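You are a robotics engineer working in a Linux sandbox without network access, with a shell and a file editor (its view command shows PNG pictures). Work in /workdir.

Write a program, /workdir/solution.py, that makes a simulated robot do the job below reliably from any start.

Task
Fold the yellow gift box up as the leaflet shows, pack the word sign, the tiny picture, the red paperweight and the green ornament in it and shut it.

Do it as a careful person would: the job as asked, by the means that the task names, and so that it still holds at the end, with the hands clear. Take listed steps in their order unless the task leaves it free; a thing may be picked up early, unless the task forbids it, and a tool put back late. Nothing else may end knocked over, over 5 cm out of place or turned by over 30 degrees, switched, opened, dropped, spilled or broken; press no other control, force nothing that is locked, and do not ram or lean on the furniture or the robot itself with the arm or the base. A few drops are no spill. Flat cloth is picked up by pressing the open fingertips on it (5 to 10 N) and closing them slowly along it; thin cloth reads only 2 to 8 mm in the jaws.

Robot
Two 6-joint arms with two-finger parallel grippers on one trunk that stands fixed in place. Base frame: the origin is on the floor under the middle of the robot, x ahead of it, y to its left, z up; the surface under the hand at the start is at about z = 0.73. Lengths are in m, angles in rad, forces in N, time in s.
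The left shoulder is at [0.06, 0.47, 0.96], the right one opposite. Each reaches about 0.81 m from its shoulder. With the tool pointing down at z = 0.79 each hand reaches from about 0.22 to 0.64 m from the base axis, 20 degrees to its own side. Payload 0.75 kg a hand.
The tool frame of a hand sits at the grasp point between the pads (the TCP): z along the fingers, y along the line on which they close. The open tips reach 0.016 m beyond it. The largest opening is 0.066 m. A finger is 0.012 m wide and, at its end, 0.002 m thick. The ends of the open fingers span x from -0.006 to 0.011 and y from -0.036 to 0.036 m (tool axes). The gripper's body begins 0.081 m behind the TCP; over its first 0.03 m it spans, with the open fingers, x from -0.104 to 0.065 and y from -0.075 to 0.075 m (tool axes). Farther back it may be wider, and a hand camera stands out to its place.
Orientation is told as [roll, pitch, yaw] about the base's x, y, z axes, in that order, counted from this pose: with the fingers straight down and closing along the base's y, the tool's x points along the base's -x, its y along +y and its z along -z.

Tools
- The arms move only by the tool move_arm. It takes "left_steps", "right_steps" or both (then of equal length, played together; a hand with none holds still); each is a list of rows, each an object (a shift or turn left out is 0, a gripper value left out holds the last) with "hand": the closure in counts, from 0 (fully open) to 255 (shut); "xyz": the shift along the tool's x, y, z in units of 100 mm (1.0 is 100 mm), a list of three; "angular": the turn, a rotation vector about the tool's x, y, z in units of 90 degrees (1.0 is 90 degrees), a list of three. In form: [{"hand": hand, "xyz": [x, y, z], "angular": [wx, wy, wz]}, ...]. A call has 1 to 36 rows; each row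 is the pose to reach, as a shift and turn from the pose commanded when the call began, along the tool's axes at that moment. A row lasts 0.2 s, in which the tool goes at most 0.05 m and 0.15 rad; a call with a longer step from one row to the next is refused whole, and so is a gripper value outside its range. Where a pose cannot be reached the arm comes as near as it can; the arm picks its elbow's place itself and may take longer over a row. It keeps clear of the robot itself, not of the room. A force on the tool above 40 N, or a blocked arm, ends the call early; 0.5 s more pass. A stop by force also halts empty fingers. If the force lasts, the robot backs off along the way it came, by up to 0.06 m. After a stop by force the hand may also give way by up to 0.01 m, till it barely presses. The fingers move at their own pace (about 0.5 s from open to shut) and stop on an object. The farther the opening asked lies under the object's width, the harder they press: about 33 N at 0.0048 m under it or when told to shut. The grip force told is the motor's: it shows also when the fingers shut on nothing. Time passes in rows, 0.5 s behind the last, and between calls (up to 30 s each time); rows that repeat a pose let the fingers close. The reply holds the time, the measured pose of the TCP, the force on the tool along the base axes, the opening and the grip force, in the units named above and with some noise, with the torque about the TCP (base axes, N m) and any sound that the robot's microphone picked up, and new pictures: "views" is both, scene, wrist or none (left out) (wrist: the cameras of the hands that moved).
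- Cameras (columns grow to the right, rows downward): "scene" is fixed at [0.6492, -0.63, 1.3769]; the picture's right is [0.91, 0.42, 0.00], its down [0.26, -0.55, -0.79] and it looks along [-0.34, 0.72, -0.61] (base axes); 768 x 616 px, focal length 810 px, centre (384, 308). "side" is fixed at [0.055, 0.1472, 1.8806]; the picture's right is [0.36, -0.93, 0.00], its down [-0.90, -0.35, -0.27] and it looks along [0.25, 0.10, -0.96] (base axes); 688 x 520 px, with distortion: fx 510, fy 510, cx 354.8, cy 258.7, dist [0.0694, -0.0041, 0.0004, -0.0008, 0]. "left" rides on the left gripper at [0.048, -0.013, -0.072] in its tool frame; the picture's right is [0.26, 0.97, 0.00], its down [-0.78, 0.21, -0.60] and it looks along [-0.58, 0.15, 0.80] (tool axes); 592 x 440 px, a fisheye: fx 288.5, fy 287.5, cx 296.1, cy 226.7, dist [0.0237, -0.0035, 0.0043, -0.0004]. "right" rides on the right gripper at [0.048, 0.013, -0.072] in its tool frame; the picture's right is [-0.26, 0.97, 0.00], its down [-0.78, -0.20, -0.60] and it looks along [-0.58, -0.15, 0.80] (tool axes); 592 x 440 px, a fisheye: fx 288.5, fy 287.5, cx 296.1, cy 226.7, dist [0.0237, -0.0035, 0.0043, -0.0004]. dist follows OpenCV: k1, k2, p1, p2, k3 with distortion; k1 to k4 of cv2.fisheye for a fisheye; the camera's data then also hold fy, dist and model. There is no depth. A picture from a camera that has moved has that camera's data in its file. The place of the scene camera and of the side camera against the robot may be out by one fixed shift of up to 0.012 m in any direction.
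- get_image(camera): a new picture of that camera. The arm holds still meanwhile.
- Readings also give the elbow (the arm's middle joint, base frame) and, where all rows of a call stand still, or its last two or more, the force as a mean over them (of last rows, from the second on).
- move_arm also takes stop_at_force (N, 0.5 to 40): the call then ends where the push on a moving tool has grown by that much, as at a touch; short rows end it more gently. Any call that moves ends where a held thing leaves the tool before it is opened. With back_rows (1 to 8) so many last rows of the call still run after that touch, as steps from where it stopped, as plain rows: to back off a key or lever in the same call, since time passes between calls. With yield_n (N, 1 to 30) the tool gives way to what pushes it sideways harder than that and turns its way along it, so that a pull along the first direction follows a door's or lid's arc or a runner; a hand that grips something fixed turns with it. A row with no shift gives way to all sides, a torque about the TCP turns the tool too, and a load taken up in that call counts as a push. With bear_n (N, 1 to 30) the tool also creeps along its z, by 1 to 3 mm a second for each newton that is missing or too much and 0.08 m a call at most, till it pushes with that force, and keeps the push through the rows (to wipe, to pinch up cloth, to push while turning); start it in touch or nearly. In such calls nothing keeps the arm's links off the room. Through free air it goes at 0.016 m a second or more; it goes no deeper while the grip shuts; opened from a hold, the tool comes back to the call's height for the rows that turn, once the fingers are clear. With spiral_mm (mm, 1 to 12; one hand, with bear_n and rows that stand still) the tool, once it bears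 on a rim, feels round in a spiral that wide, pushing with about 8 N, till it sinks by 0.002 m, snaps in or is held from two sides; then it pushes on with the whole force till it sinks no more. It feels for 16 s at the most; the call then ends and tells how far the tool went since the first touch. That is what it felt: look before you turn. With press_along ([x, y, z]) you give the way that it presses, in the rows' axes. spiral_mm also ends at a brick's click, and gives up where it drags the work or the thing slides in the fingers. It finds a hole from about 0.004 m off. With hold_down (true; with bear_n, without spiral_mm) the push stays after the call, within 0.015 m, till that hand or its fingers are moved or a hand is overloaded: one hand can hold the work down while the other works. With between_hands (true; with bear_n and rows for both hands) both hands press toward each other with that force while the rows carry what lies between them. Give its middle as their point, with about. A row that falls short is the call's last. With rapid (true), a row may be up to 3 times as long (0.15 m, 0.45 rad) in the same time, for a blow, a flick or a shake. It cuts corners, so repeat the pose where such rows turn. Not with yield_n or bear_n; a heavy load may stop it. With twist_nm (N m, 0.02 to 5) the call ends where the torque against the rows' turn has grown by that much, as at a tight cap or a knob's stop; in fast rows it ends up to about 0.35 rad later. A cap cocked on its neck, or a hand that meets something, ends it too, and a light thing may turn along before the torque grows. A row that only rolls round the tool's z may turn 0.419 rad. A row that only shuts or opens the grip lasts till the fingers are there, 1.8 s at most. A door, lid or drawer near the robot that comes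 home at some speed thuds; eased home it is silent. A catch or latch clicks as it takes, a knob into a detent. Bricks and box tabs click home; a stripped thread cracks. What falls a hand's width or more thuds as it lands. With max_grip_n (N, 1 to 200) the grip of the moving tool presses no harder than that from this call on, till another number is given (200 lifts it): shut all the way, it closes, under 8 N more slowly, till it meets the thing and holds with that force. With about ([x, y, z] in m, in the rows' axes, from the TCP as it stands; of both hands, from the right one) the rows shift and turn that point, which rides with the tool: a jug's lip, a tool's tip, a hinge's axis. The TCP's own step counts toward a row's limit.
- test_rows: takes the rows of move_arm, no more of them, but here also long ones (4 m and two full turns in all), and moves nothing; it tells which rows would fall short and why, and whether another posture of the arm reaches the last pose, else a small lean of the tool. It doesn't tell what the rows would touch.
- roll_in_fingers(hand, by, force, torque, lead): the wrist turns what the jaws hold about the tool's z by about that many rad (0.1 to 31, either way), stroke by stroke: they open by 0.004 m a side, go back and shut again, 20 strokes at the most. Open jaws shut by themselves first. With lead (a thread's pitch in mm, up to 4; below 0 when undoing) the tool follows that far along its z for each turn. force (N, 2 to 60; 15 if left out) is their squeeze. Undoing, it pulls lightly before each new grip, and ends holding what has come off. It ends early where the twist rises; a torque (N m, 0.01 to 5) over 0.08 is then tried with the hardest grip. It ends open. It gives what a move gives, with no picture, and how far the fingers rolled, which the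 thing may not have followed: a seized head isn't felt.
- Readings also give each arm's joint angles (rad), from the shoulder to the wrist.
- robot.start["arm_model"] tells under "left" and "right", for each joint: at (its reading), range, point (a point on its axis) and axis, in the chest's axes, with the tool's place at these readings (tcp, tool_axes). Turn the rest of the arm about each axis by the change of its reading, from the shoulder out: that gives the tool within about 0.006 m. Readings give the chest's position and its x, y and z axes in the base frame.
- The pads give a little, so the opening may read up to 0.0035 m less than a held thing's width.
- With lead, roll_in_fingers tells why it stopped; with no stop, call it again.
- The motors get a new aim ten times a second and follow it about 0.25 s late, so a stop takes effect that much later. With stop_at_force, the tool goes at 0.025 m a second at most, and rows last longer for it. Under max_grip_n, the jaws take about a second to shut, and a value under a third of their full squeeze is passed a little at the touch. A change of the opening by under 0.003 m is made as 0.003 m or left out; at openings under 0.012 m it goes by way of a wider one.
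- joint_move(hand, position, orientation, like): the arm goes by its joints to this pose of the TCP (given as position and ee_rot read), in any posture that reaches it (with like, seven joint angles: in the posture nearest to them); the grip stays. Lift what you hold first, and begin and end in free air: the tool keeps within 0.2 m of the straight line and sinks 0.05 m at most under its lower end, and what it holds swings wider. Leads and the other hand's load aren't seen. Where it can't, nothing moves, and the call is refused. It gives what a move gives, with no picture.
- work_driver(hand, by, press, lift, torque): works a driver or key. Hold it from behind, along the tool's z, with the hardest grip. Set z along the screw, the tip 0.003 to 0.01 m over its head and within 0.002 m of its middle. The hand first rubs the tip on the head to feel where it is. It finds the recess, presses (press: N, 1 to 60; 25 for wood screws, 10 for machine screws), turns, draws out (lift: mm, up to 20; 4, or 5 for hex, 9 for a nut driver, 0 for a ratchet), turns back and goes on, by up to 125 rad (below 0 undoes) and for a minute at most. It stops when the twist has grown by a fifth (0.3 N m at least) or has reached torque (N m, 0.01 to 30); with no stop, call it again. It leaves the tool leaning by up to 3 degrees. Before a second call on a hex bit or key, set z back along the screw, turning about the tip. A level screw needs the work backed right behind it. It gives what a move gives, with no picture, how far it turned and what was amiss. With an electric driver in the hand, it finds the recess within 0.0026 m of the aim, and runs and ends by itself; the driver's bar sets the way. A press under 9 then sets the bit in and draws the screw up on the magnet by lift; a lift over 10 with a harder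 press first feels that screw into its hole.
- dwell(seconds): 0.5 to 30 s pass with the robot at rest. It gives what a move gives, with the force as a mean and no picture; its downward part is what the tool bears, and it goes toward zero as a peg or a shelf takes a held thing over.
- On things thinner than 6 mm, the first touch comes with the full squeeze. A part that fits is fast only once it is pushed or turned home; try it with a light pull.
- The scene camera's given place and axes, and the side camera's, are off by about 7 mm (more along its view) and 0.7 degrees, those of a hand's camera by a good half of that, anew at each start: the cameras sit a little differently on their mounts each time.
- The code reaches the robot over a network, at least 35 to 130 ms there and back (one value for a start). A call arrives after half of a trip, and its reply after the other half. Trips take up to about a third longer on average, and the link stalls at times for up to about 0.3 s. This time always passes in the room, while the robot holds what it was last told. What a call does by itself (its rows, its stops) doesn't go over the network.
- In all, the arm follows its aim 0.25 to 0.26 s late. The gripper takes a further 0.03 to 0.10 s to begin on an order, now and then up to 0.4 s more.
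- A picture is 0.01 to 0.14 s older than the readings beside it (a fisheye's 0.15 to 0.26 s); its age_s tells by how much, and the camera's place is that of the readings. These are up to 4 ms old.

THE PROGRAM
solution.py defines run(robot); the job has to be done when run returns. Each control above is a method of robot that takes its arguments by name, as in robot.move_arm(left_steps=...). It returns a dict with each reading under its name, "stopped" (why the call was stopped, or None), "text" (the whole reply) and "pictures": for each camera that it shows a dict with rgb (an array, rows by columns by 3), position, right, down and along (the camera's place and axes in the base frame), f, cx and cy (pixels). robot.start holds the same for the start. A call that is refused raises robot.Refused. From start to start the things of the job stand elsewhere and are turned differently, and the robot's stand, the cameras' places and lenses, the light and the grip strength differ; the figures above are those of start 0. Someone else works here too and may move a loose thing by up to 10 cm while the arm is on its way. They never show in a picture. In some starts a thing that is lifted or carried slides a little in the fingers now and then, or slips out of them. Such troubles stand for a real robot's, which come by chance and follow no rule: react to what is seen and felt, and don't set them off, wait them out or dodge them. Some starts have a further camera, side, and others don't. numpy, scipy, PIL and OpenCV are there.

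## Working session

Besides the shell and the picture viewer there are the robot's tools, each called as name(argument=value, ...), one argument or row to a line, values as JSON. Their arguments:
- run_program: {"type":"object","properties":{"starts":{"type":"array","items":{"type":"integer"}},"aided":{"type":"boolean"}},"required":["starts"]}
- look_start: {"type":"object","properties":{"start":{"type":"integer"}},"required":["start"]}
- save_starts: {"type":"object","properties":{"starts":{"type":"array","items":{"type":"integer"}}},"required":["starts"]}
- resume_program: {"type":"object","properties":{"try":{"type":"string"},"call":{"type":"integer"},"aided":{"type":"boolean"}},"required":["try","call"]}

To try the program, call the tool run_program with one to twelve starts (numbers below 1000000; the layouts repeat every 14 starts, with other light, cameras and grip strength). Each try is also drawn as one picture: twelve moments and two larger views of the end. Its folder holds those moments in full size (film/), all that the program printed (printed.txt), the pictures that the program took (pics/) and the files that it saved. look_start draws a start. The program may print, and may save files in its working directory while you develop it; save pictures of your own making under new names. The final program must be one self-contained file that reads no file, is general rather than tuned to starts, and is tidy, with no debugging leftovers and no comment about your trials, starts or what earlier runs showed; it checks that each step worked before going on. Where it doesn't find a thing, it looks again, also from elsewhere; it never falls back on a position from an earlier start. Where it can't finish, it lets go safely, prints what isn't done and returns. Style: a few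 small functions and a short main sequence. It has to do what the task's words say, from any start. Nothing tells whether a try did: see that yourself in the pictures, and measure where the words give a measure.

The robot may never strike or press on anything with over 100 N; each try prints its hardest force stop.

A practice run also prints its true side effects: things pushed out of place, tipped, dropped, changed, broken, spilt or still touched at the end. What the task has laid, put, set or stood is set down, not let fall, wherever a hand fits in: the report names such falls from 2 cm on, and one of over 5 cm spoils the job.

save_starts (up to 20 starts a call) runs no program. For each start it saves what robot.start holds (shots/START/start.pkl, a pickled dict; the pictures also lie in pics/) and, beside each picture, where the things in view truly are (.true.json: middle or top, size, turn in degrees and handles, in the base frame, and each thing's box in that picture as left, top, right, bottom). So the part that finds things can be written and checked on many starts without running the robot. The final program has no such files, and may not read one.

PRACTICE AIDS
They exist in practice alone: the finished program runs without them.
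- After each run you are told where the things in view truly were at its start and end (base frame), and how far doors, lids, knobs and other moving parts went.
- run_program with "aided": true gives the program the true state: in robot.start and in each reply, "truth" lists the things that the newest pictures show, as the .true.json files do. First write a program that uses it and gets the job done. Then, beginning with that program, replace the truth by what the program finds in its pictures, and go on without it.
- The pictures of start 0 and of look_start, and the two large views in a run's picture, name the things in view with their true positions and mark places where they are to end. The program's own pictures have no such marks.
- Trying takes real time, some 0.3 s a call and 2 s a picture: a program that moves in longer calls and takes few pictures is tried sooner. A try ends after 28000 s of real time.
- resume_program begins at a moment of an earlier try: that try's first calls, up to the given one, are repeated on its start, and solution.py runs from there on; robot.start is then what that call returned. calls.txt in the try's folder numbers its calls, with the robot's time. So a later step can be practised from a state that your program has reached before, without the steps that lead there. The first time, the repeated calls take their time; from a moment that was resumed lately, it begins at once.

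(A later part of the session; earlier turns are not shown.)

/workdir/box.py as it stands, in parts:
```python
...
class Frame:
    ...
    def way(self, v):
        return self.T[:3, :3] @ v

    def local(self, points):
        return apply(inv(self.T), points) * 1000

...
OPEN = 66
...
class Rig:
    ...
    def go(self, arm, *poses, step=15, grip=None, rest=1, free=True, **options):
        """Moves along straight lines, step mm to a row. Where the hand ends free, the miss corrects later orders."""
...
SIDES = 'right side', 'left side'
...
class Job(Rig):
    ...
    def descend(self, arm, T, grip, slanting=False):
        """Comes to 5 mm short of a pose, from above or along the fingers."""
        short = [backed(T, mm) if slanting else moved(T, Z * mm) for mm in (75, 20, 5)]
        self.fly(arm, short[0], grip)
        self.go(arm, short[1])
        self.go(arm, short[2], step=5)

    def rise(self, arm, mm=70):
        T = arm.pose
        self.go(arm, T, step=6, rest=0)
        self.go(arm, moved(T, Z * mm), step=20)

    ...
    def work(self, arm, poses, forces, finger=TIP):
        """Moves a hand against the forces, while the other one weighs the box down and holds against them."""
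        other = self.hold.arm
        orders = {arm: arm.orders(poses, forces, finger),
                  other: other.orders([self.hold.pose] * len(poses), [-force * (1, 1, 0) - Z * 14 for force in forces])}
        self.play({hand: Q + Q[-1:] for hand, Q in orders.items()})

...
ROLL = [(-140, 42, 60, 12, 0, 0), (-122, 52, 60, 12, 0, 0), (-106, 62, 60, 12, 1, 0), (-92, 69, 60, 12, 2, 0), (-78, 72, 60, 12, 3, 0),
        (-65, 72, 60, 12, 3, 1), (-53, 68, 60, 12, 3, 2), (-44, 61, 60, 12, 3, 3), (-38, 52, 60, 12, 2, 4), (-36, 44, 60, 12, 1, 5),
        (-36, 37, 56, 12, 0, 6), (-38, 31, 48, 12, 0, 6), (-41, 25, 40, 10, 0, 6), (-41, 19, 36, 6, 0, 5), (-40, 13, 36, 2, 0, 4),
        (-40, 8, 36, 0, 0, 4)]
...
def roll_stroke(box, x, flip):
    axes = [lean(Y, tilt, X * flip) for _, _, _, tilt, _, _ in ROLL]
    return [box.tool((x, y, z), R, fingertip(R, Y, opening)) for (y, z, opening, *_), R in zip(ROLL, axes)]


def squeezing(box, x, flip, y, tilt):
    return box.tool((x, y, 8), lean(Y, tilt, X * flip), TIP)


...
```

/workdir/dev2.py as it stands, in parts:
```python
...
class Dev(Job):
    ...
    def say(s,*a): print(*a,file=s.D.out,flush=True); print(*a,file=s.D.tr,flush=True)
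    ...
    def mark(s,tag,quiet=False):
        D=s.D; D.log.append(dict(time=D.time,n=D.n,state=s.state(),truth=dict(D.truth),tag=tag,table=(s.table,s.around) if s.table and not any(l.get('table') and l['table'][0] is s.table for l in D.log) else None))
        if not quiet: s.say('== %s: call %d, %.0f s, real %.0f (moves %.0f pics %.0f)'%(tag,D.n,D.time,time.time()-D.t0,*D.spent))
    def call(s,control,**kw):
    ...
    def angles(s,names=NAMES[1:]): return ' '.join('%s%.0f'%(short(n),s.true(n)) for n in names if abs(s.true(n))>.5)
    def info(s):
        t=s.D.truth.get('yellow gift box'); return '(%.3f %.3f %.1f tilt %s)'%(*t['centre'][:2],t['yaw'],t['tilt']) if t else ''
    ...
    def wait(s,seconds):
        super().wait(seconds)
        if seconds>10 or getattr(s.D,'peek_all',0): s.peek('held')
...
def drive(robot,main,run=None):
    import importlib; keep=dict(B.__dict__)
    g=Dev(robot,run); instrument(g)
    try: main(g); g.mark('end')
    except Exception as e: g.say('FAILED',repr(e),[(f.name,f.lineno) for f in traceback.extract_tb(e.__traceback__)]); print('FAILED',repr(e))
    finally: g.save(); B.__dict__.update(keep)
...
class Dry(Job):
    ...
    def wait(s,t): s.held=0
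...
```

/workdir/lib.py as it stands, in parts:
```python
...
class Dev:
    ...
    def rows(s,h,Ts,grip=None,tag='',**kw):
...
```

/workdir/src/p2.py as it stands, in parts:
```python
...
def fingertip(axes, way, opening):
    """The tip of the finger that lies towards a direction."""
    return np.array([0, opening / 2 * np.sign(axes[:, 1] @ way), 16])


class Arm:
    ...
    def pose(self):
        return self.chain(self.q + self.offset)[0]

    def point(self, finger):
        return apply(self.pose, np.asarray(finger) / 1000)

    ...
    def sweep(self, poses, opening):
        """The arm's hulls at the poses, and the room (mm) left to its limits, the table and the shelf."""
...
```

```bash
cd /workdir; cat > solution.py <<'EOF'
import sys; sys.path.insert(0,'/workdir')
from dev2 import *
def show(job,arm,tag):
    job.call('get_image',camera='right'); job.call('get_image',camera='scene'); job.say(tag,job.angles(('front','top','inner','left front ear','right front ear')+SIDES),job.info(),'o %.1f'%arm.opening,job.heard)
def main(job):
    arm,x,flip=job.right,12,None
    flip=[f for f in (1,-1) if arm.sweep(roll_stroke(job.box,x,f)[::3],60)[1]>0]; job.say(flip); flip=flip[0]
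    box, poses, job.heard = job.box, roll_stroke(job.box, x, flip), ''
    job.descend(arm, poses[0], 60)
    for i,(T, (_, _, arm.grip, _, push, press)) in enumerate(zip(poses, ROLL)):
        job.work(arm, [T], [box.way(Y * push - Z * press)])
        if i>=2: show(job,arm,str(ROLL[i]))
    arm.grip = 0
    job.work(arm, [squeezing(box, x, flip, y, 0) for y in (-59, -61, -62, -62)], [0 * Z] * 4); show(job,arm,'sq')
    for tilt in (12, -2, 12, -8):
        if 'click' not in job.heard:
            job.work(arm, [squeezing(box, x, flip, -65, tilt)] * 3, [0 * Z] * 3); show(job,arm,'tilt %d'%tilt)
def run(robot): drive(robot,main,'079_start8')
EOF
```

```text
(no output)
```

resume_program(
  try="runs/079_start8",
  call=470,
  aided=true,
)

```text
start 8: the program ran to its end; ended at 1617 s after 62 calls; force stops 2, the hardest at 46 N; side effects: gift box front is still touched; gift box inner is still touched; gift box left side is still touched; picture: runs/081_start8/film.png
truly, at the start (base frame, m): yellow gift box middle [0.382, 0.159, 0.731], turned -84.0 degrees; word sign middle [0.541, -0.05, 0.75], turned -53.0 degrees; yellow gift box inside top [0.384, 0.159, 0.733], turned -84.0 degrees; tiny picture middle [0.589, -0.14, 0.748], turned -67.0 degrees; red paperweight middle [0.453, -0.096, 0.751], turned -45.0 degrees; green ornament middle [0.501, -0.178, 0.75], turned -79.0 degrees; yellow gift box left side middle [0.371, 0.264, 0.731], turned to 0.0 degrees (shut 90.0, open 0.0); yellow gift box front wall middle [0.292, 0.149, 0.731], turned to -0.0 degrees (shut 90.0, open 0.0); yellow gift box left front ear middle [0.28, 0.254, 0.731], turned to 0.0 degrees (shut 90.0, open 0.0); yellow gift box wall top middle [0.27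, 0.147, 0.731], turned to -0.0 degrees (shut 90.0, open 0.0); yellow gift box back wall middle [0.472, 0.169, 0.731], turned to -0.0 degrees (shut 90.0, open 0.0); yellow gift box left back ear middle [0.46, 0.273, 0.731], turned to 0.0 degrees (shut 90.0, open 0.0); yellow gift box inner wall middle [0.247, 0.145, 0.731], turned to 0.0 degrees (shut 90.0, open 0.0); yellow gift box right side middle [0.393, 0.055, 0.731], turned to 0.0 degrees (shut 90.0, open 0.0); yellow gift box right front ear middle [0.302, 0.045, 0.731], turned to 0.0 degrees (shut 90.0, open 0.0); yellow gift box right back ear middle [0.482, 0.065, 0.731], turned to 0.0 degrees (shut 90.0, open 0.0)
truly, at the end (base frame, m): yellow gift box middle [0.339, 0.095, 0.732], turned -14.0 degrees; word sign middle [0.541, -0.05, 0.75], turned -53.0 degrees; yellow gift box inside top [0.339, 0.097, 0.733], turned -14.0 degrees; tiny picture middle [0.589, -0.14, 0.748], turned -67.0 degrees; red paperweight middle [0.453, -0.096, 0.751], turned -45.0 degrees; green ornament middle [0.501, -0.178, 0.75], turned -79.0 degrees; yellow gift box inner wall middle [0.324, 0.033, 0.754], turned to 114.0 degrees (shut 90.0, open 0.0); yellow gift box front wall middle [0.322, 0.027, 0.751], turned to 90.6 degrees (shut 90.0, open 0.0); yellow gift box wall top middle [0.323, 0.03, 0.772], turned to 65.8 degrees (shut 90.0, open 0.0); yellow gift box left side middle [0.257, 0.116, 0.751], turned to 92.4 degrees (shut 90.0, open 0.0); yellow gift box right front ear middle [0.383, 0.015, 0.752], turned to 89.9 degrees (shut 90.0, open 0.0); yellow gift box left back ear middle [0.294, 0.173, 0.75], turned to 97.4 degrees (shut 90.0, open 0.0); yellow gift box left front ear middle [0.264, 0.044, 0.75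], turned to 89.9 degrees (shut 90.0, open 0.0); yellow gift box right side middle [0.423, 0.075, 0.751], turned to 87.7 degrees (shut 90.0, open 0.0); yellow gift box back wall middle [0.361, 0.183, 0.731], turned to 0.3 degrees (shut 90.0, open 0.0); yellow gift box right back ear middle [0.417, 0.145, 0.752], turned to 91.6 degrees (shut 90.0, open 0.0)
truly, parts that move: yellow gift box left side turns from 90 (shut) to 0 (open) degrees: 0 at the start, -1.4 to 159 on the way, 92.4 at the end; yellow gift box front wall turns from 90 (shut) to 0 (open) degrees: -0 at the start, -0.1 to 91 on the way, 90.6 at the end; yellow gift box left front ear turns from 90 (shut) to 0 (open) degrees: 0 at the start, -85.6 to 148.2 on the way, 89.9 at the end; yellow gift box wall top turns from 90 (shut) to 0 (open) degrees: -0 at the start, -0 to 77.3 on the way, 65.8 at the end; yellow gift box back wall turns from 90 (shut) to 0 (open) degrees: -0 at the start, -0.3 to 12.5 on the way, 0.3 at the end; yellow gift box left back ear turns from 90 (shut) to 0 (open) degrees: 0 at the start, -74 to 162.8 on the way, 97.4 at the end; yellow gift box inner wall turns from 90 (shut) to 0 (open) degrees: 0 at the start, 0 to 116.4 on the way, 114 at the end; yellow gift box right side turns from 90 (shut) to 0 (open) degrees: 0 at the start, -0.1 to 158.2 on the way, 87.7 at the end
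```

```bash
cd /workdir; cut -c1-170 runs/081_start8/log.txt; ls runs/081_start8/pics | tail -12
```

```text
restored 36 1577.4 1577.5 latch_front 
[1, -1]
(-106, 62, 60, 12, 1, 0) FW60 WT18 IW1 LFE92 RFE93 RS87 LS92 (0.336 0.094 -15.0 tilt 0) o 59.8 
(-92, 69, 60, 12, 2, 0) FW70 WT19 IW2 LFE92 RFE93 RS87 LS92 (0.336 0.094 -15.0 tilt 0) o 59.8 
(-78, 72, 60, 12, 3, 0) FW79 WT20 IW2 LFE92 RFE93 RS87 LS92 (0.336 0.093 -15.0 tilt 0) o 59.8 
(-65, 72, 60, 12, 3, 1) FW88 WT22 IW2 LFE92 RFE93 RS87 LS92 (0.336 0.093 -15.0 tilt 0) o 59.8 
(-53, 68, 60, 12, 3, 2) FW91 WT32 IW7 LFE92 RFE93 RS87 LS92 (0.336 0.093 -15.0 tilt 0) o 59.8 
(-44, 61, 60, 12, 3, 3) FW91 WT46 IW10 LFE92 RFE93 RS87 LS92 (0.336 0.093 -15.0 tilt 0) o 59.5 
(-38, 52, 60, 12, 2, 4) FW91 WT64 IW11 LFE92 RFE93 RS87 LS92 (0.336 0.093 -15.0 tilt 0) o 59.5 
(-36, 44, 60, 12, 1, 5) FW90 WT67 IW24 LFE92 RFE93 RS87 LS92 (0.336 0.093 -15.0 tilt 0) o 59.5 
(-36, 37, 56, 12, 0, 6) FW90 WT71 IW36 LFE92 RFE93 RS87 LS92 (0.336 0.093 -15.0 tilt 0) o 55.4 
(-38, 31, 48, 12, 0, 6) FW88 WT76 IW40 LFE90 RFE93 RS87 LS92 (0.336 0.093 -15.0 tilt 0) o 47.6 
(-41, 25, 40, 10, 0, 6) FW88 WT77 IW50 LFE90 RFE93 RS87 LS92 (0.336 0.092 -15.0 tilt 0) o 40.5 
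(-41, 19, 36, 6, 0, 5) FW88 WT77 IW56 LFE90 RFE92 RS87 LS92 (0.336 0.092 -16.0 tilt 0) o 36.0 
(-40, 13, 36, 2, 0, 4) FW88 WT77 IW56 LFE90 RFE92 RS87 LS92 (0.336 0.092 -16.0 tilt 0) o 36.0 
(-40, 8, 36, 0, 0, 4) FW88 WT77 IW56 LFE90 RFE91 RS87 LS92 (0.335 0.092 -16.0 tilt 0) o 36.0 
sq FW90 WT64 IW116 LFE90 RFE90 RS88 LS92 (0.339 0.097 -13.0 tilt 0) o 8.2 
tilt 12 FW90 WT60 IW116 LFE90 RFE90 RS88 LS92 (0.338 0.093 -16.0 tilt 0) o 11.9 
tilt -2 FW90 WT66 IW114 LFE90 RFE90 RS88 LS92 (0.337 0.094 -15.0 tilt 0) o 8.2 
tilt 12 FW90 WT60 IW116 LFE90 RFE90 RS88 LS92 (0.337 0.093 -15.0 tilt 0) o 11.9 
tilt -8 FW91 WT66 IW114 LFE90 RFE90 RS88 LS92 (0.339 0.095 -14.0 tilt 0) o 9.2 
== end: call 532, 1617 s, real 58 (moves 30 pics 28)
586_right.json
586_right.png
587_scene.json
587_scene.png
589_right.json
589_right.png
590_scene.json
590_scene.png
592_right.json
592_right.png
593_scene.json
593_scene.png
```

```bash
cd /workdir; cat > solution.py <<'EOF'
import sys; sys.path.insert(0,'/workdir')
from dev2 import *
def show(job,arm,tag):
    g=job.D.reply['right_grasp_force']; job.call('get_image',camera='scene'); job.say(tag,job.angles(('front','top','inner','left front ear','right front ear')),job.info(),'o %.1f g %.1f'%(arm.opening,g),job.heard)
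def main(job):
    arm,x,flip=job.right,12,1
    box, poses, job.heard = job.box, roll_stroke(job.box, x, flip), ''
    job.descend(arm, poses[0], 60)
    for i,(T, (_, _, arm.grip, _, push, press)) in enumerate(zip(poses, ROLL)):
        job.work(arm, [T], [box.way(Y * push - Z * press)])
    job.mark('rolled')
    for arm.grip in (28,22,18,15,12,9,6,13,10,7):
        job.work(arm, [squeezing(box, x, flip, -73+arm.grip/2+2, 0)]*2, [0 * Z] * 2); show(job,arm,'grip %d'%arm.grip)
        if 'click' in job.heard: break
def run(robot): drive(robot,main,'079_start8')
EOF
```

```text
(no output)
```

resume_program(
  try="runs/079_start8",
  call=470,
  aided=true,
)

```text
start 8: the program ran to its end; ended at 1627 s after 45 calls; force stops 0; side effects: gift box front is still touched; gift box inner is still touched; gift box left side is still touched; picture: runs/082_start8/film.png
truly, at the start (base frame, m): yellow gift box middle [0.382, 0.159, 0.731], turned -84.0 degrees; word sign middle [0.541, -0.05, 0.75], turned -53.0 degrees; yellow gift box inside top [0.384, 0.159, 0.733], turned -84.0 degrees; tiny picture middle [0.589, -0.14, 0.748], turned -67.0 degrees; red paperweight middle [0.453, -0.096, 0.751], turned -45.0 degrees; green ornament middle [0.501, -0.178, 0.75], turned -79.0 degrees; yellow gift box left side middle [0.371, 0.264, 0.731], turned to 0.0 degrees (shut 90.0, open 0.0); yellow gift box front wall middle [0.292, 0.149, 0.731], turned to -0.0 degrees (shut 90.0, open 0.0); yellow gift box left front ear middle [0.28, 0.254, 0.731], turned to 0.0 degrees (shut 90.0, open 0.0); yellow gift box wall top middle [0.27, 0.147, 0.731], turned to -0.0 degrees (shut 90.0, open 0.0); yellow gift box back wall middle [0.472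, 0.169, 0.731], turned to -0.0 degrees (shut 90.0, open 0.0); yellow gift box left back ear middle [0.46, 0.273, 0.731], turned to 0.0 degrees (shut 90.0, open 0.0); yellow gift box inner wall middle [0.247, 0.145, 0.731], turned to 0.0 degrees (shut 90.0, open 0.0); yellow gift box right side middle [0.393, 0.055, 0.731], turned to 0.0 degrees (shut 90.0, open 0.0); yellow gift box right front ear middle [0.302, 0.045, 0.731], turned to 0.0 degrees (shut 90.0, open 0.0); yellow gift box right back ear middle [0.482, 0.065, 0.731], turned to 0.0 degrees (shut 90.0, open 0.0)
truly, at the end (base frame, m): yellow gift box middle [0.338, 0.094, 0.731], turned -15.0 degrees; word sign middle [0.541, -0.05, 0.75], turned -53.0 degrees; yellow gift box inside top [0.339, 0.096, 0.733], turned -15.0 degrees; tiny picture middle [0.589, -0.14, 0.748], turned -67.0 degrees; red paperweight middle [0.453, -0.096, 0.751], turned -45.0 degrees; green ornament middle [0.501, -0.178, 0.75], turned -79.0 degrees; yellow gift box inner wall middle [0.322, 0.032, 0.754], turned to 114.4 degrees (shut 90.0, open 0.0); yellow gift box front wall middle [0.32, 0.026, 0.751], turned to 90.3 degrees (shut 90.0, open 0.0); yellow gift box wall top middle [0.321, 0.029, 0.772], turned to 65.3 degrees (shut 90.0, open 0.0); yellow gift box left side middle [0.256, 0.116, 0.751], turned to 92.4 degrees (shut 90.0, open 0.0); yellow gift box right front ear middle [0.381, 0.013, 0.752], turned to 89.7 degrees (shut 90.0, open 0.0); yellow gift box left back ear middle [0.294, 0.173, 0.75], turned to 97.4 degrees (shut 90.0, open 0.0); yellow gift box left front ear middle [0.262, 0.045, 0.75], turned to 89.7 degrees (shut 90.0, open 0.0); yellow gift box right side middle [0.422, 0.072, 0.751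], turned to 87.8 degrees (shut 90.0, open 0.0); yellow gift box back wall middle [0.361, 0.182, 0.731], turned to 0.0 degrees (shut 90.0, open 0.0); yellow gift box right back ear middle [0.417, 0.142, 0.752], turned to 91.6 degrees (shut 90.0, open 0.0)
truly, parts that move: yellow gift box left side turns from 90 (shut) to 0 (open) degrees: 0 at the start, 0 to 92.4 on the way, 92.4 at the end; yellow gift box front wall turns from 90 (shut) to 0 (open) degrees: -0 at the start, -0 to 90.8 on the way, 90.3 at the end; yellow gift box left front ear turns from 90 (shut) to 0 (open) degrees: 0 at the start, 0 to 91.8 on the way, 89.7 at the end; yellow gift box wall top turns from 90 (shut) to 0 (open) degrees: -0 at the start, -0 to 78.4 on the way, 65.3 at the end; yellow gift box back wall turns from 90 (shut) to 0 (open) degrees: -0 at the start, -0 to 0.2 on the way, 0 at the end; yellow gift box left back ear turns from 90 (shut) to 0 (open) degrees: 0 at the start, 0 to 97.5 on the way, 97.4 at the end; yellow gift box inner wall turns from 90 (shut) to 0 (open) degrees: 0 at the start, 0 to 114.5 on the way, 114.4 at the end; yellow gift box right side turns from 90 (shut) to 0 (open) degrees: 0 at the start, 0 to 87.8 on the way, 87.8 at the end
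```

```bash
cd /workdir; cut -c1-170 runs/082_start8/log.txt
```

```text
restored 36 1577.4 1577.5 latch_front 
== rolled: call 489, 1604 s, real 20 (moves 19 pics 0)
grip 28 FW86 WT64 IW81 LFE89 RFE89 (0.336 0.092 -15.0 tilt 0) o 29.6 g 7.1 
   >> call 492 stopped in row 3 (right hand): the held thing left the tool; the commanded pose is now the measured one
grip 22 FW88 WT64 IW94 LFE90 RFE89 (0.337 0.093 -15.0 tilt 0) o 22.8 g 3.4 
   >> call 495 stopped in row 3 (right hand): the held thing left the tool; the commanded pose is now the measured one
grip 18 FW89 WT64 IW103 LFE90 RFE89 (0.338 0.094 -15.0 tilt 0) o 17.0 g 3.3 
   >> call 498 stopped in row 3 (right hand): the held thing left the tool; the commanded pose is now the measured one
grip 15 FW89 WT64 IW106 LFE90 RFE89 (0.338 0.094 -15.0 tilt 0) o 15.0 g 3.4 
   >> call 501 stopped in row 3 (right hand): the held thing left the tool; the commanded pose is now the measured one
grip 12 FW90 WT65 IW110 LFE90 RFE90 (0.338 0.093 -15.0 tilt 0) o 11.9 g 3.5 
   >> call 504 stopped in row 3 (right hand): the held thing left the tool; the commanded pose is now the measured one
grip 9 FW90 WT66 IW114 LFE90 RFE90 (0.338 0.094 -15.0 tilt 0) o 8.8 g 4.5 
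grip 6 FW90 WT65 IW114 LFE90 RFE90 (0.338 0.093 -15.0 tilt 0) o 8.2 g 21.2 
grip 13 FW89 WT64 IW108 LFE90 RFE90 (0.338 0.093 -15.0 tilt 0) o 13.6 g 2.7 
   >> call 511 stopped in row 3 (right hand): the held thing left the tool; the commanded pose is now the measured one
grip 10 FW90 WT65 IW113 LFE90 RFE90 (0.338 0.094 -15.0 tilt 0) o 10.2 g 2.9 
grip 7 FW90 WT65 IW114 LFE90 RFE90 (0.338 0.094 -15.0 tilt 0) o 8.5 g 14.6 
== end: call 515, 1627 s, real 47 (moves 39 pics 7)
```

```bash
cd /workdir; python3 - <<'EOF'
import cv2,numpy as np
a=cv2.imread('runs/081_start8/pics/586_right.png'); b=cv2.imread('runs/081_start8/pics/587_scene.png')
cv2.imwrite('pics/m.png',np.hstack([cv2.resize(a,None,fx=1.4,fy=1.4),cv2.resize(b[170:390,200:400],(560,616))]))
EOF
grep -n "WT" runs/04[4-7]*/log.txt 2>/dev/null | cut -c1-150 | head -40
```

```text
(no output)
```

View /workdir/pics/m.png

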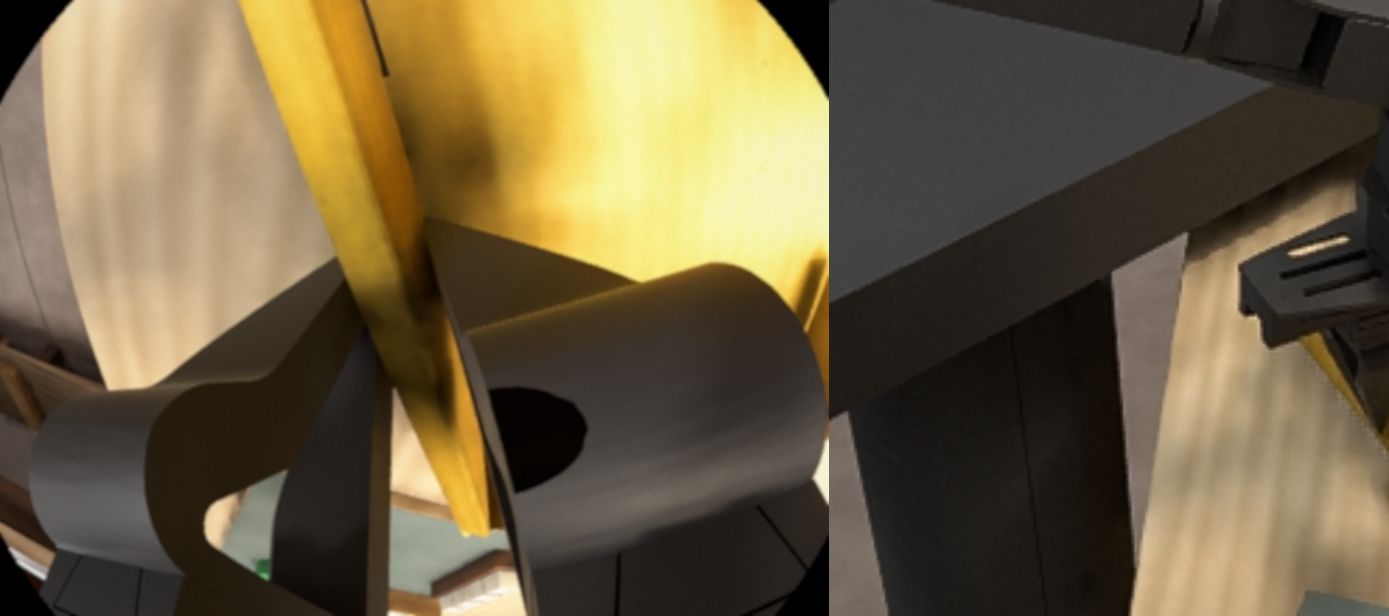

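```bash
cd /workdir; ls runs/047*/ | head; for r in 044 045 046 047; do echo == $r; grep -h "WT" runs/${r}_*/printed.txt | cut -c1-170 | tail -22; done | head -70
```

```text
calls.txt
film
film.png
log.pkl
pics
pics.pkl
printed.txt
solution.py
== 044
FW=92 IW=1 LFE=113 LS=88 LID=2 RFE=113 RS=86 WT=1 [0.373, 0.11, 0.731] -24.0 tilt 0 [-27.709 -66.881  37.712] [-83.519  24.076  19.63 ]
FW=53 IW=1 LFE=86 LS=88 LID=2 RFE=84 RS=86 WT=1 [0.373, 0.109, 0.731] -25.0 tilt 0
  59 FW=64 IW=1 LFE=87 LS=88 LID=2 RFE=86 RS=86 WT=1 [-1. -1. -1.] [-83.  24.  20.]
  59 FW=82 IW=2 LFE=89 LS=88 LID=2 RFE=88 RS=86 WT=3 [-1. -0.  0.] [-83.  24.  20.]
  59 FW=91 IW=12 LFE=90 LS=88 LID=2 RFE=90 RS=86 WT=16 [-2. -0.  1.] [-83.  24.  20.]
  60 FW=91 IW=13 LFE=90 LS=88 LID=2 RFE=91 RS=87 WT=56 [-2.  1.  1.] [-83.  24.  20.]
  56 FW=90 IW=12 LFE=90 LS=89 LID=2 RFE=90 RS=89 WT=91 [-2. -0. -2.] [-83.  24.  20.]
  38 FW=88 IW=28 LFE=90 LS=90 LID=2 RFE=90 RS=90 WT=98 [-2.  1.  2.] [-82.  24.  20.]
  22 FW=88 IW=52 LFE=89 LS=90 LID=2 RFE=89 RS=90 WT=97 [-3.  3.  4.] [-83.  22.  19.]
  17 BW=1 FW=88 IW=60 LFE=89 LS=90 LID=2 RFE=89 RS=90 WT=97 [-5.  5.  4.] [-84.  21.  20.]
  17.1 BW=1 FW=88 IW=60 LFE=89 LS=90 LID=2 RFE=89 RS=90 WT=97
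-> FW=53 IW=33 LFE=85 LS=88 LID=2 RFE=87 RS=90 WT=56 [0.369, 0.104, 0.731] -27.0 tilt 0
  seen 0.3756 0.1127 -25.7 {} (226 0.73) true [0.369, 0.104, 0.731] -27.0 tilt 0 FW=53 IW=33 LFE=82 LS=79 RFE=87 RS=90 WT=56
== 045
now 17.1 25.1 BW=1 FW=88 IW=60 LFE=89 LS=90 LID=2 RFE=89 RS=90 WT=97 [-5.  4.  4.] [0.37, 0.105, 0.734] -27.0 tilt 2
up 0 17.1 25.1 BW=1 FW=88 IW=60 LFE=89 LS=90 LID=2 RFE=89 RS=90 WT=97 [-5.  4.  4.] [0.37, 0.105, 0.734] -27.0 tilt 2
up 4 17.1 25.1 FW=88 IW=60 LFE=89 LS=90 LID=2 RFE=89 RS=90 WT=97 [-5.  4.  4.] [0.37, 0.105, 0.734] -27.0 tilt 2
up 8 17.1 24.7 FW=88 IW=61 LFE=89 LS=90 LID=2 RFE=89 RS=90 WT=96 [-5.  4.  4.] [0.37, 0.105, 0.734] -27.0 tilt 2
open 30.7 1.5 FW=88 IW=52 LFE=89 LS=89 LID=2 RFE=89 RS=90 WT=91 [-5.  4.  5.] [0.37, 0.105, 0.732] -27.0 tilt 0
deep 30.2 0.4 FW=88 IW=56 LFE=90 LS=89 LID=2 RFE=89 RS=90 WT=92 [-4.  3.  2.] [0.369, 0.105, 0.731] -27.0 tilt 0
shut 16.8 25.2 FW=88 IW=72 LFE=89 LS=89 LID=2 RFE=89 RS=90 WT=89 [-4.  4.  1.] [0.369, 0.104, 0.732] -27.0 tilt 0
up 16.8 24.9 FW=88 IW=72 LFE=89 LS=89 LID=2 RFE=89 RS=90 WT=89 [-5.  4.  1.] [0.369, 0.104, 0.732] -27.0 tilt 0
== 046
open 36.0 FW=86 IW=44 WT=84 [-34. -57.  24.] [0.37, 0.105, 0.731] -27.0 tilt 0
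== 047
open 35.7 FW=86 IW=52 WT=81 [-34. -58.  23.] [0.355, 0.072, 0.731] -26.0 tilt 0
deep 36.0 FW=87 IW=64 WT=84 [-33. -58.  10.] [0.355, 0.072, 0.732] -26.0 tilt 0
shut 8.4 FW=90 IW=110 WT=70 [-32. -63.   9.] [0.355, 0.075, 0.732] -25.0 tilt 0
tilt 12 11.9 FW=90 IW=109 WT=68 [-35. -66.   9.] [0.351, 0.072, 0.732] -26.0 tilt 0
tilt -2 8.4 BW=1 FW=91 IW=100 WT=81 [-35. -67.  10.] [0.352, 0.072, 0.734] -26.0 tilt 1
tilt 12 11.9 FW=89 IW=100 WT=79 [-36. -67.   8.] [0.35, 0.071, 0.732] -26.0 tilt 0
tilt -2 8.4 BW=1 FW=91 IW=101 WT=80 [-35. -66.  10.] [0.351, 0.073, 0.734] -25.0 tilt 2
tilt 12 11.6 FW=89 IW=100 WT=78 [-37. -67.   7.] [0.349, 0.071, 0.732] -26.0 tilt 0
tilt 0 8.4 BW=1 FW=90 IW=101 WT=79 [-36. -66.  10.] [0.351, 0.073, 0.734] -26.0 tilt 2
open 36.2 FW=89 IW=100 WT=79 [-32. -69.  11.] [0.349, 0.072, 0.732] -27.0 tilt 1
off 36.2 FW=89 IW=100 WT=79 [-32. -70.  73.] [0.349, 0.072, 0.732] -27.0 tilt 1
```

```bash
cd /workdir; cat > exp2.py <<'EOF'
from dev2 import *
NEW=[(-140, 42, 60, 12, 0, 0), (-122, 50, 60, 12, 0, 0), (-106, 57, 60, 12, 1, 0), (-90, 62, 60, 12, 2, 0), (-76, 64, 60, 12, 3, 0),
     (-65, 63, 60, 12, 4, 1), (-57, 59, 60, 12, 4, 3), (-51, 53, 60, 12, 4, 5), (-48, 46, 54, 12, 2, 7), (-47, 39, 44, 14, 0, 8),
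     (-47, 34, 36, 16, 0, 8), (-44, 30, 36, 14, 0, 7), (-41, 25, 36, 10, 0, 6), (-41, 19, 36, 6, 0, 5), (-40, 13, 36, 2, 0, 4), (-40, 8, 36, 0, 0, 4)]
AGAIN=[(-62,62,66,28,0,0),(-50,58,66,28,0,0),(-32,56,66,28,2,0),(-15,55,66,28,4,0),(-27,49,52,28,4,0),(-38,43,40,26,3,3),(-46,37,32,22,2,7)]+NEW[10:]
def show(job,arm,tag):
    g=job.D.reply['right_grasp_force']; job.call('get_image',camera='scene'); job.say(tag,job.angles(('front','top','inner')),job.info(),'o %.1f g %.1f'%(arm.opening,g),job.box.local(arm.point(fingertip(arm.pose[:3,:3],job.box.way(Y),arm.opening))).round(),job.heard)
def latch(job,rows,x,flip,hold=8,loud=True,rocks=(12,-2,12,-2)):
    arm=job.right; B.ROLL=rows; box, poses, job.heard = job.box, roll_stroke(job.box, x, flip), ''
    job.descend(arm, poses[0], rows[0][2])
    for i,(T, (y, z, arm.grip, _, push, press)) in enumerate(zip(poses, rows)):
        job.work(arm, [T], [box.way(Y * push - Z * press)])
        if loud and (i>=5 or rows is AGAIN): show(job,arm,str(rows[i]))
        if z==34: job.wait(hold)
    arm.grip = 0
    job.work(arm, [squeezing(box, x, flip, y, 0) for y in (-59, -61, -62, -62)], [0 * Z] * 4); show(job,arm,'sq')
    for tilt in rocks:
        if 'click' not in job.heard:
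            job.work(arm, [squeezing(box, x, flip, -65, tilt)] * 3, [0 * Z] * 3); show(job,arm,'tilt %d'%tilt)
    job.work(arm, [squeezing(box, x, flip, -66, 0)] * 3, [0 * Z] * 3)
    job.go(arm, arm.pose, grip=OPEN, rest=4, free=False); show(job,arm,'open')
    job.rise(arm, 60); show(job,arm,'off')
EOF
cat > solution.py <<'EOF'
import sys; sys.path.insert(0,'/workdir')
from exp2 import *
def main(job):
    latch(job,NEW,12,1)
def run(robot): drive(robot,main,'079_start8')
EOF
```

```text
(no output)
```

resume_program(
  try="runs/079_start8",
  call=470,
  aided=true,
)

```text
start 8: the program ran to its end; ended at 1629 s after 47 calls; force stops 0; side effects: gift box left side is still touched; picture: runs/083_start8/film.png
truly, at the start (base frame, m): yellow gift box middle [0.382, 0.159, 0.731], turned -84.0 degrees; word sign middle [0.541, -0.05, 0.75], turned -53.0 degrees; yellow gift box inside top [0.384, 0.159, 0.733], turned -84.0 degrees; tiny picture middle [0.589, -0.14, 0.748], turned -67.0 degrees; red paperweight middle [0.453, -0.096, 0.751], turned -45.0 degrees; green ornament middle [0.501, -0.178, 0.75], turned -79.0 degrees; yellow gift box left side middle [0.371, 0.264, 0.731], turned to 0.0 degrees (shut 90.0, open 0.0); yellow gift box front wall middle [0.292, 0.149, 0.731], turned to -0.0 degrees (shut 90.0, open 0.0); yellow gift box left front ear middle [0.28, 0.254, 0.731], turned to 0.0 degrees (shut 90.0, open 0.0); yellow gift box wall top middle [0.27, 0.147, 0.731], turned to -0.0 degrees (shut 90.0, open 0.0); yellow gift box back wall middle [0.472, 0.169, 0.731], turned to -0.0 degrees (shut 90.0, open 0.0); yellow gift box left back ear middle [0.46, 0.273, 0.731], turned to 0.0 degrees (shut 90.0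, open 0.0); yellow gift box inner wall middle [0.247, 0.145, 0.731], turned to 0.0 degrees (shut 90.0, open 0.0); yellow gift box right side middle [0.393, 0.055, 0.731], turned to 0.0 degrees (shut 90.0, open 0.0); yellow gift box right front ear middle [0.302, 0.045, 0.731], turned to 0.0 degrees (shut 90.0, open 0.0); yellow gift box right back ear middle [0.482, 0.065, 0.731], turned to 0.0 degrees (shut 90.0, open 0.0)
truly, at the end (base frame, m): yellow gift box middle [0.337, 0.094, 0.731], turned -15.0 degrees; word sign middle [0.541, -0.05, 0.75], turned -53.0 degrees; yellow gift box inside top [0.338, 0.095, 0.733], turned -15.0 degrees; tiny picture middle [0.589, -0.14, 0.748], turned -67.0 degrees; red paperweight middle [0.453, -0.096, 0.751], turned -45.0 degrees; green ornament middle [0.501, -0.178, 0.75], turned -79.0 degrees; yellow gift box left side middle [0.255, 0.115, 0.751], turned to 92.4 degrees (shut 90.0, open 0.0); yellow gift box inner wall middle [0.318, 0.021, 0.774], turned to 66.5 degrees (shut 90.0, open 0.0); yellow gift box left back ear middle [0.293, 0.172, 0.75], turned to 97.4 degrees (shut 90.0, open 0.0); yellow gift box wall top middle [0.313, 0.003, 0.766], turned to 45.1 degrees (shut 90.0, open 0.0); yellow gift box front wall middle [0.316, 0.014, 0.747], turned to 52.8 degrees (shut 90.0, open 0.0); yellow gift box right front ear middle [0.38, 0.012, 0.752], turned to 88.2 degrees (shut 90.0, open 0.0); yellow gift box left front ear middle [0.262, 0.044, 0.75], turned to 89.7 degrees (shut 90.0, open 0.0); yellow gift box back wall middle [0.36, 0.181, 0.731], turned to 0.1 degrees (shut 90.0, open 0.0); yellow gift box right side middle [0.421, 0.072, 0.751], turned to 87.6 degrees (shut 90.0, open 0.0); yellow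 gift box right back ear middle [0.416, 0.142, 0.752], turned to 91.6 degrees (shut 90.0, open 0.0)
truly, parts that move: yellow gift box left side turns from 90 (shut) to 0 (open) degrees: 0 at the start, 0 to 92.4 on the way, 92.4 at the end; yellow gift box front wall turns from 90 (shut) to 0 (open) degrees: -0 at the start, -0 to 90.8 on the way, 52.8 at the end; yellow gift box left front ear turns from 90 (shut) to 0 (open) degrees: 0 at the start, 0 to 91.8 on the way, 89.7 at the end; yellow gift box wall top turns from 90 (shut) to 0 (open) degrees: -0 at the start, -0 to 78.6 on the way, 45.1 at the end; yellow gift box back wall turns from 90 (shut) to 0 (open) degrees: -0 at the start, -0.2 to 0.2 on the way, 0.1 at the end; yellow gift box left back ear turns from 90 (shut) to 0 (open) degrees: 0 at the start, 0 to 97.5 on the way, 97.4 at the end; yellow gift box inner wall turns from 90 (shut) to 0 (open) degrees: 0 at the start, 0 to 114.7 on the way, 66.5 at the end; yellow gift box right side turns from 90 (shut) to 0 (open) degrees: 0 at the start, 0 to 87.7 on the way, 87.6 at the end
```

```bash
cd /workdir; cut -c1-170 runs/083_start8/log.txt; cat > solution.py <<'EOF'
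import sys; sys.path.insert(0,'/workdir')
from exp2 import *
def main(job):
    latch(job,ROLL,12,1,loud=False,rocks=(12,-2)); latch(job,AGAIN,12,1)
def run(robot): drive(robot,main,'079_start8')
EOF
```

```text
restored 36 1577.4 1577.5 latch_front 
(-65, 63, 60, 12, 4, 1) FW91 WT23 IW2 (0.336 0.093 -15.0 tilt 0) o 59.8 g 0.0 [ 12. -63.  64.] 
(-57, 59, 60, 12, 4, 3) FW91 WT36 IW8 (0.336 0.093 -15.0 tilt 0) o 59.5 g 0.0 [ 12. -57.  59.] 
(-51, 53, 60, 12, 4, 5) FW91 WT52 IW10 (0.336 0.093 -15.0 tilt 0) o 59.8 g 0.1 [ 12. -51.  53.] 
(-48, 46, 54, 12, 2, 7) FW91 WT67 IW14 (0.336 0.093 -15.0 tilt 0) o 53.4 g 0.0 [ 12. -49.  46.] 
(-47, 39, 44, 14, 0, 8) FW89 WT76 IW29 (0.336 0.093 -15.0 tilt 0) o 43.9 g 0.0 [ 12. -49.  38.] 
(-47, 34, 36, 16, 0, 8) FW89 WT76 IW40 (0.336 0.092 -15.0 tilt 0) o 36.0 g 0.8 [ 12. -48.  34.] 
(-44, 30, 36, 14, 0, 7) FW88 WT77 IW49 (0.336 0.092 -15.0 tilt 0) o 36.4 g 0.8 [ 12. -45.  28.] 
(-41, 25, 36, 10, 0, 6) FW88 WT78 IW50 (0.336 0.092 -15.0 tilt 0) o 36.0 g 0.4 [ 12. -41.  24.] 
(-41, 19, 36, 6, 0, 5) FW88 WT78 IW55 (0.336 0.092 -15.0 tilt 0) o 36.0 g 0.4 [ 13. -40.  19.] 
(-40, 13, 36, 2, 0, 4) FW87 WT78 IW54 (0.336 0.092 -15.0 tilt 0) o 36.4 g 1.1 [ 12. -39.  13.] 
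(-40, 8, 36, 0, 0, 4) FW87 WT79 IW54 (0.336 0.092 -15.0 tilt 0) o 36.4 g 1.4 [ 12. -39.   9.] 
sq FW90 WT68 IW112 (0.339 0.097 -13.0 tilt 0) o 8.2 g 33.1 [ 16. -60.   6.] 
tilt 12 FW90 WT63 IW113 (0.337 0.093 -16.0 tilt 0) o 11.9 g 32.8 [ 13. -61.   8.] 
tilt -2 FW90 WT68 IW112 (0.337 0.094 -15.0 tilt 0) o 8.2 g 32.6 [ 14. -64.   6.] 
tilt 12 FW90 WT62 IW114 (0.337 0.093 -16.0 tilt 0) o 11.9 g 33.0 [ 13. -61.   7.] 
tilt -2 FW90 WT67 IW113 (0.337 0.094 -15.0 tilt 0) o 8.2 g 33.3 [ 13. -64.   5.] 
open FW53 WT45 IW66 (0.337 0.094 -15.0 tilt 0) o 65.6 g 0.1 [ 14. -33.  11.] 
off FW53 WT45 IW66 (0.337 0.094 -15.0 tilt 0) o 65.6 g 0.1 [ 14. -32.  71.] 
== end: call 517, 1629 s, real 53 (moves 40 pics 13)
```

resume_program(
  try="runs/079_start8",
  call=470,
  aided=true,
)

```text
start 8: the program ran to its end; ended at 1662 s after 77 calls; force stops 0; side effects: gift box left side is still touched; picture: runs/084_start8/film.png
truly, at the start (base frame, m): yellow gift box middle [0.382, 0.159, 0.731], turned -84.0 degrees; word sign middle [0.541, -0.05, 0.75], turned -53.0 degrees; yellow gift box inside top [0.384, 0.159, 0.733], turned -84.0 degrees; tiny picture middle [0.589, -0.14, 0.748], turned -67.0 degrees; red paperweight middle [0.453, -0.096, 0.751], turned -45.0 degrees; green ornament middle [0.501, -0.178, 0.75], turned -79.0 degrees; yellow gift box left side middle [0.371, 0.264, 0.731], turned to 0.0 degrees (shut 90.0, open 0.0); yellow gift box front wall middle [0.292, 0.149, 0.731], turned to -0.0 degrees (shut 90.0, open 0.0); yellow gift box left front ear middle [0.28, 0.254, 0.731], turned to 0.0 degrees (shut 90.0, open 0.0); yellow gift box wall top middle [0.27, 0.147, 0.731], turned to -0.0 degrees (shut 90.0, open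 0.0); yellow gift box back wall middle [0.472, 0.169, 0.731], turned to -0.0 degrees (shut 90.0, open 0.0); yellow gift box left back ear middle [0.46, 0.273, 0.731], turned to 0.0 degrees (shut 90.0, open 0.0); yellow gift box inner wall middle [0.247, 0.145, 0.731], turned to 0.0 degrees (shut 90.0, open 0.0); yellow gift box right side middle [0.393, 0.055, 0.731], turned to 0.0 degrees (shut 90.0, open 0.0); yellow gift box right front ear middle [0.302, 0.045, 0.731], turned to 0.0 degrees (shut 90.0, open 0.0); yellow gift box right back ear middle [0.482, 0.065, 0.731], turned to 0.0 degrees (shut 90.0, open 0.0)
truly, at the end (base frame, m): yellow gift box middle [0.337, 0.091, 0.731], turned -16.0 degrees; word sign middle [0.541, -0.05, 0.75], turned -53.0 degrees; yellow gift box inside top [0.337, 0.093, 0.733], turned -16.0 degrees; tiny picture middle [0.589, -0.14, 0.748], turned -67.0 degrees; red paperweight middle [0.453, -0.096, 0.751], turned -45.0 degrees; green ornament middle [0.501, -0.178, 0.75], turned -79.0 degrees; yellow gift box left side middle [0.255, 0.114, 0.751], turned to 92.4 degrees (shut 90.0, open 0.0); yellow gift box inner wall middle [0.315, 0.014, 0.78], turned to 72.9 degrees (shut 90.0, open 0.0); yellow gift box left back ear middle [0.294, 0.17, 0.75], turned to 97.4 degrees (shut 90.0, open 0.0); yellow gift box wall top middle [0.311, 0.0, 0.766], turned to 19.3 degrees (shut 90.0, open 0.0); yellow gift box front wall middle [0.314, 0.012, 0.747], turned to 52.7 degrees (shut 90.0, open 0.0); yellow gift box right front ear middle [0.377, 0.01, 0.75], turned to 89.2 degrees (shut 90.0, open 0.0); yellow gift box left front ear middle [0.26, 0.043, 0.75], turned to 89.7 degrees (shut 90.0, open 0.0); yellow gift box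 right side middle [0.418, 0.068, 0.751], turned to 91.6 degrees (shut 90.0, open 0.0); yellow gift box back wall middle [0.361, 0.178, 0.731], turned to 0.1 degrees (shut 90.0, open 0.0); yellow gift box right back ear middle [0.415, 0.139, 0.75], turned to 91.6 degrees (shut 90.0, open 0.0)
truly, parts that move: yellow gift box left side turns from 90 (shut) to 0 (open) degrees: 0 at the start, 0 to 92.4 on the way, 92.4 at the end; yellow gift box front wall turns from 90 (shut) to 0 (open) degrees: -0 at the start, -0 to 90.8 on the way, 52.7 at the end; yellow gift box left front ear turns from 90 (shut) to 0 (open) degrees: 0 at the start, 0 to 91.8 on the way, 89.7 at the end; yellow gift box wall top turns from 90 (shut) to 0 (open) degrees: -0 at the start, -0 to 79.7 on the way, 19.3 at the end; yellow gift box back wall turns from 90 (shut) to 0 (open) degrees: -0 at the start, -0.1 to 0.2 on the way, 0.1 at the end; yellow gift box left back ear turns from 90 (shut) to 0 (open) degrees: 0 at the start, 0 to 97.5 on the way, 97.4 at the end; yellow gift box inner wall turns from 90 (shut) to 0 (open) degrees: 0 at the start, 0 to 128.4 on the way, 72.9 at the end; yellow gift box right side turns from 90 (shut) to 0 (open) degrees: 0 at the start, 0 to 91.6 on the way, 91.6 at the end
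```

```bash
cd /workdir; cut -c1-170 runs/084_start8/log.txt
```

```text
restored 36 1577.4 1577.5 latch_front 
sq FW90 WT65 IW114 (0.338 0.095 -14.0 tilt 0) o 8.5 g 16.8 [ 15. -62.   5.] 
tilt 12 FW90 WT62 IW114 (0.337 0.092 -16.0 tilt 0) o 11.9 g 32.8 [ 13. -62.   7.] 
tilt -2 FW90 WT68 IW112 (0.338 0.093 -15.0 tilt 0) o 8.2 g 32.8 [ 14. -64.   6.] 
open FW53 WT44 IW65 (0.338 0.093 -15.0 tilt 0) o 66.0 g 0.0 [ 14. -34.   8.] 
off FW53 WT44 IW65 (0.338 0.093 -15.0 tilt 0) o 66.0 g 0.0 [ 14. -34.  68.] 
(-62, 62, 66, 28, 0, 0) FW53 WT44 IW65 (0.337 0.093 -15.0 tilt 0) o 66.0 g 0.1 [ 11. -62.  61.] 
(-50, 58, 66, 28, 0, 0) FW53 WT44 IW65 (0.337 0.093 -15.0 tilt 0) o 66.0 g 0.1 [ 15. -50.  58.] 
(-32, 56, 66, 28, 2, 0) FW59 WT44 IW65 (0.337 0.093 -15.0 tilt 0) o 66.0 g 0.0 [ 14. -31.  58.] 
(-15, 55, 66, 28, 4, 0) FW90 WT44 IW65 (0.337 0.093 -15.0 tilt 0) o 66.0 g 0.0 [ 15. -14.  59.] 
(-27, 49, 52, 28, 4, 0) FW83 WT44 IW65 (0.339 0.096 -13.0 tilt 0) o 52.4 g 0.6 [ 17. -26.  51.] 
(-38, 43, 40, 26, 3, 3) FW75 WT44 IW65 (0.339 0.096 -13.0 tilt 0) o 40.5 g 1.0 [ 17. -40.  43.] 
(-46, 37, 32, 22, 2, 7) FW76 WT53 IW75 (0.339 0.096 -13.0 tilt 0) o 32.0 g 0.2 [ 17. -49.  34.] 
(-47, 34, 36, 16, 0, 8) FW76 WT50 IW79 (0.339 0.096 -13.0 tilt 0) o 36.4 g 1.8 [ 16. -47.  33.] 
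(-44, 30, 36, 14, 0, 7) FW79 WT49 IW84 (0.339 0.096 -13.0 tilt 0) o 36.0 g 1.2 [ 16. -46.  29.] 
(-41, 25, 36, 10, 0, 6) FW84 WT55 IW87 (0.339 0.096 -13.0 tilt 0) o 36.0 g 0.2 [ 16. -43.  21.] 
(-41, 19, 36, 6, 0, 5) FW85 WT58 IW89 (0.339 0.096 -13.0 tilt 0) o 36.0 g 0.5 [ 16. -43.  15.] 
(-40, 13, 36, 2, 0, 4) FW84 WT56 IW87 (0.339 0.095 -13.0 tilt 0) o 36.0 g 1.2 [ 15. -41.  11.] 
(-40, 8, 36, 0, 0, 4) FW81 WT53 IW83 (0.339 0.095 -13.0 tilt 0) o 36.0 g 0.6 [ 15. -41.   6.] 
sq FW84 WT20 IW117 (0.338 0.093 -15.0 tilt 0) o 26.5 g 33.5 [ 13. -48.   5.] 
tilt 12 FW78 WT22 IW108 (0.336 0.090 -16.0 tilt 0) o 30.3 g 33.3 [ 11. -47.  11.] 
tilt -2 FW84 WT4 IW128 (0.336 0.091 -16.0 tilt 1) o 26.9 g 32.2 [ 12. -51.   8.] 
tilt 12 FW76 WT9 IW118 (0.336 0.091 -16.0 tilt 0) o 29.9 g 33.3 [ 12. -48.  13.] 
tilt -2 FW82 WT4 IW126 (0.337 0.092 -15.0 tilt 0) o 28.2 g 33.4 [ 13. -50.   9.] 
open FW54 WT18 IW73 (0.337 0.091 -16.0 tilt 0) o 66.0 g 0.0 [ 16. -31.  11.] 
off FW53 WT19 IW73 (0.337 0.091 -16.0 tilt 0) o 66.0 g 0.0 [ 19. -31.  72.] 
== end: call 547, 1662 s, real 81 (moves 62 pics 17)
```

```bash
cd /workdir; for s in 2 5 8; do awk '/== fold_front/{f=1} f&&/settle/{print FILENAME, $0; exit}' runs/079_start$s/log.txt; done; awk '/== fold_front/{f=1} f&&/settle/{print FILENAME, $0; exit}' runs/074_start5/log.txt; cat scan2.py; cat t9.py
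```

```text
runs/079_start2/log.txt   settle 17 right 0,[-0.4  0.6 -0.7]x-1,-1 hold [-86.  20.] [ 0.  -0.6 -0.8]
runs/079_start5/log.txt   settle 19 right 0,[-0.4  0.6 -0.7]x-1,-1 hold [-86.  20.] [ 0.  -0.6 -0.8]
runs/079_start8/log.txt   settle 14 right 12,[-0.4  0.6 -0.7]x-1,-1 hold [-83.  10.] [-0.1 -0.6 -0.8]
runs/074_start5/log.txt   settle 17 right 12,[-0.4  0.6 -0.7]x-1,-1 hold [-86.  10.] [ 0.  -0.6 -0.8]
from dev2 import *
from multiprocessing import Pool
S={'left side':92,'right side':92}; E0={**S,**{e:-35 for e in NAMES if 'ear' in e}}; E1={**S,**{e:88 for e in NAMES if 'ear' in e}}
F={**E1,'front':89,'top':80,'inner':100}
g=Dry(1 if 0 else 2); g.around=[]
def f(a):
    b=Box(*a[1:],eval(sys.argv[2])); p=eval(sys.argv[1],globals(),dict(b=b)); return p.worth
if __name__=='__main__':
    xs,ys,yaws=eval(sys.argv[3]); R=np.array(Pool(2).map(f,[(0,x,y,w) for w in yaws for x in xs for y in ys])).reshape(len(yaws),len(xs),len(ys))
    T=pickle.load(open('tables.pkl','rb'))
    print('y:',ys)
    for w,M in zip(yaws,R):
        for x,r in zip(xs,M): print(w,x,' '.join('%3.0f'%v for v in r),'  room',' '.join('%3.0f'%min(t.room_for(Box(x,y,w,eval(sys.argv[2]))) for _,t in T.values()) for y in ys))
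from dev2 import *
from multiprocessing import Pool
import io,contextlib
TG={}
def f(n):
    g=Dry(n); t=time.time(); o=io.StringIO(); keep=dict(B.__dict__)
    import json,glob
    for fn in sorted(glob.glob('shots/%d/pics/*.true.json'%n)):
        J=json.load(open(fn)); J=J if isinstance(J,list) else J.get('things',J)
        for x in J:
            if x['name'] in GIFTS: TG[x['name']]=Place(x['centre'][0]+.004,x['centre'][1]+.004,x['yaw'],BOARD,1)
    def find(job,name,near): job.gifts.setdefault(name,TG[name]); job.gifts[name].score=1; job.look(job.right,near.point((0,0,20)),.15,20,0,0)
    B.find_gift=find; B.spot_gift=lambda v,gift,p,r:p; B.track=lambda b,*a:b
    pp=B.plan_pack
    def plan_pack(job,name):
        r=pp(job,name); job.held=GIFTS[name].width; print(name.split()[1][:4],r[0].name[0],r[1][:3,2].round(1),(job.box.T[:3,:3].T@r[2][:3,:3])[:,1:].T.round(1).ravel(),end=';'); return r
    B.plan_pack=plan_pack
    g.say=lambda *a:print(*a,end=';'); 
    traced(g,'settle',lambda r,a:'%.3f %.3f %.0f %s'%(g.box.x,g.box.y,g.box.yaw,(tell(r,g.box).replace('array','').replace(' ','')[:int(os.environ.get('W',3))] if r.hold else ''))); traced(g,'carry',lambda r,a:''); traced(g,'plan_swivel',lambda r,a:'%.0f %s piv %s to %.3f %.3f %.0f push %s'%(r.worth,r.arm.name,g.box.local(apply(r.hold.pose,r.hold.finger/1000))[:2].round(),r.choice[0][-1].x,r.choice[0][-1].y,r.choice[0][-1].yaw,g.box.local(r.choice[1][0][:3,3]).round()))
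    with contextlib.redirect_stdout(o):
        try: exec(sys.argv[1],B.__dict__,dict(g=g))
        except Exception as e: print('FAILED',repr(e),[(f.name,f.lineno) for f in traceback.extract_tb(e.__traceback__)])
    B.__dict__.update(keep)
    return '%d: %s calls %d near %.0f t %.0f'%(n,o.getvalue().replace('  settle',''),g.calls,g.near,time.time()-t)
if __name__=='__main__':
    for r in Pool(2).map(f,eval(sys.argv[2])): print(r)
```

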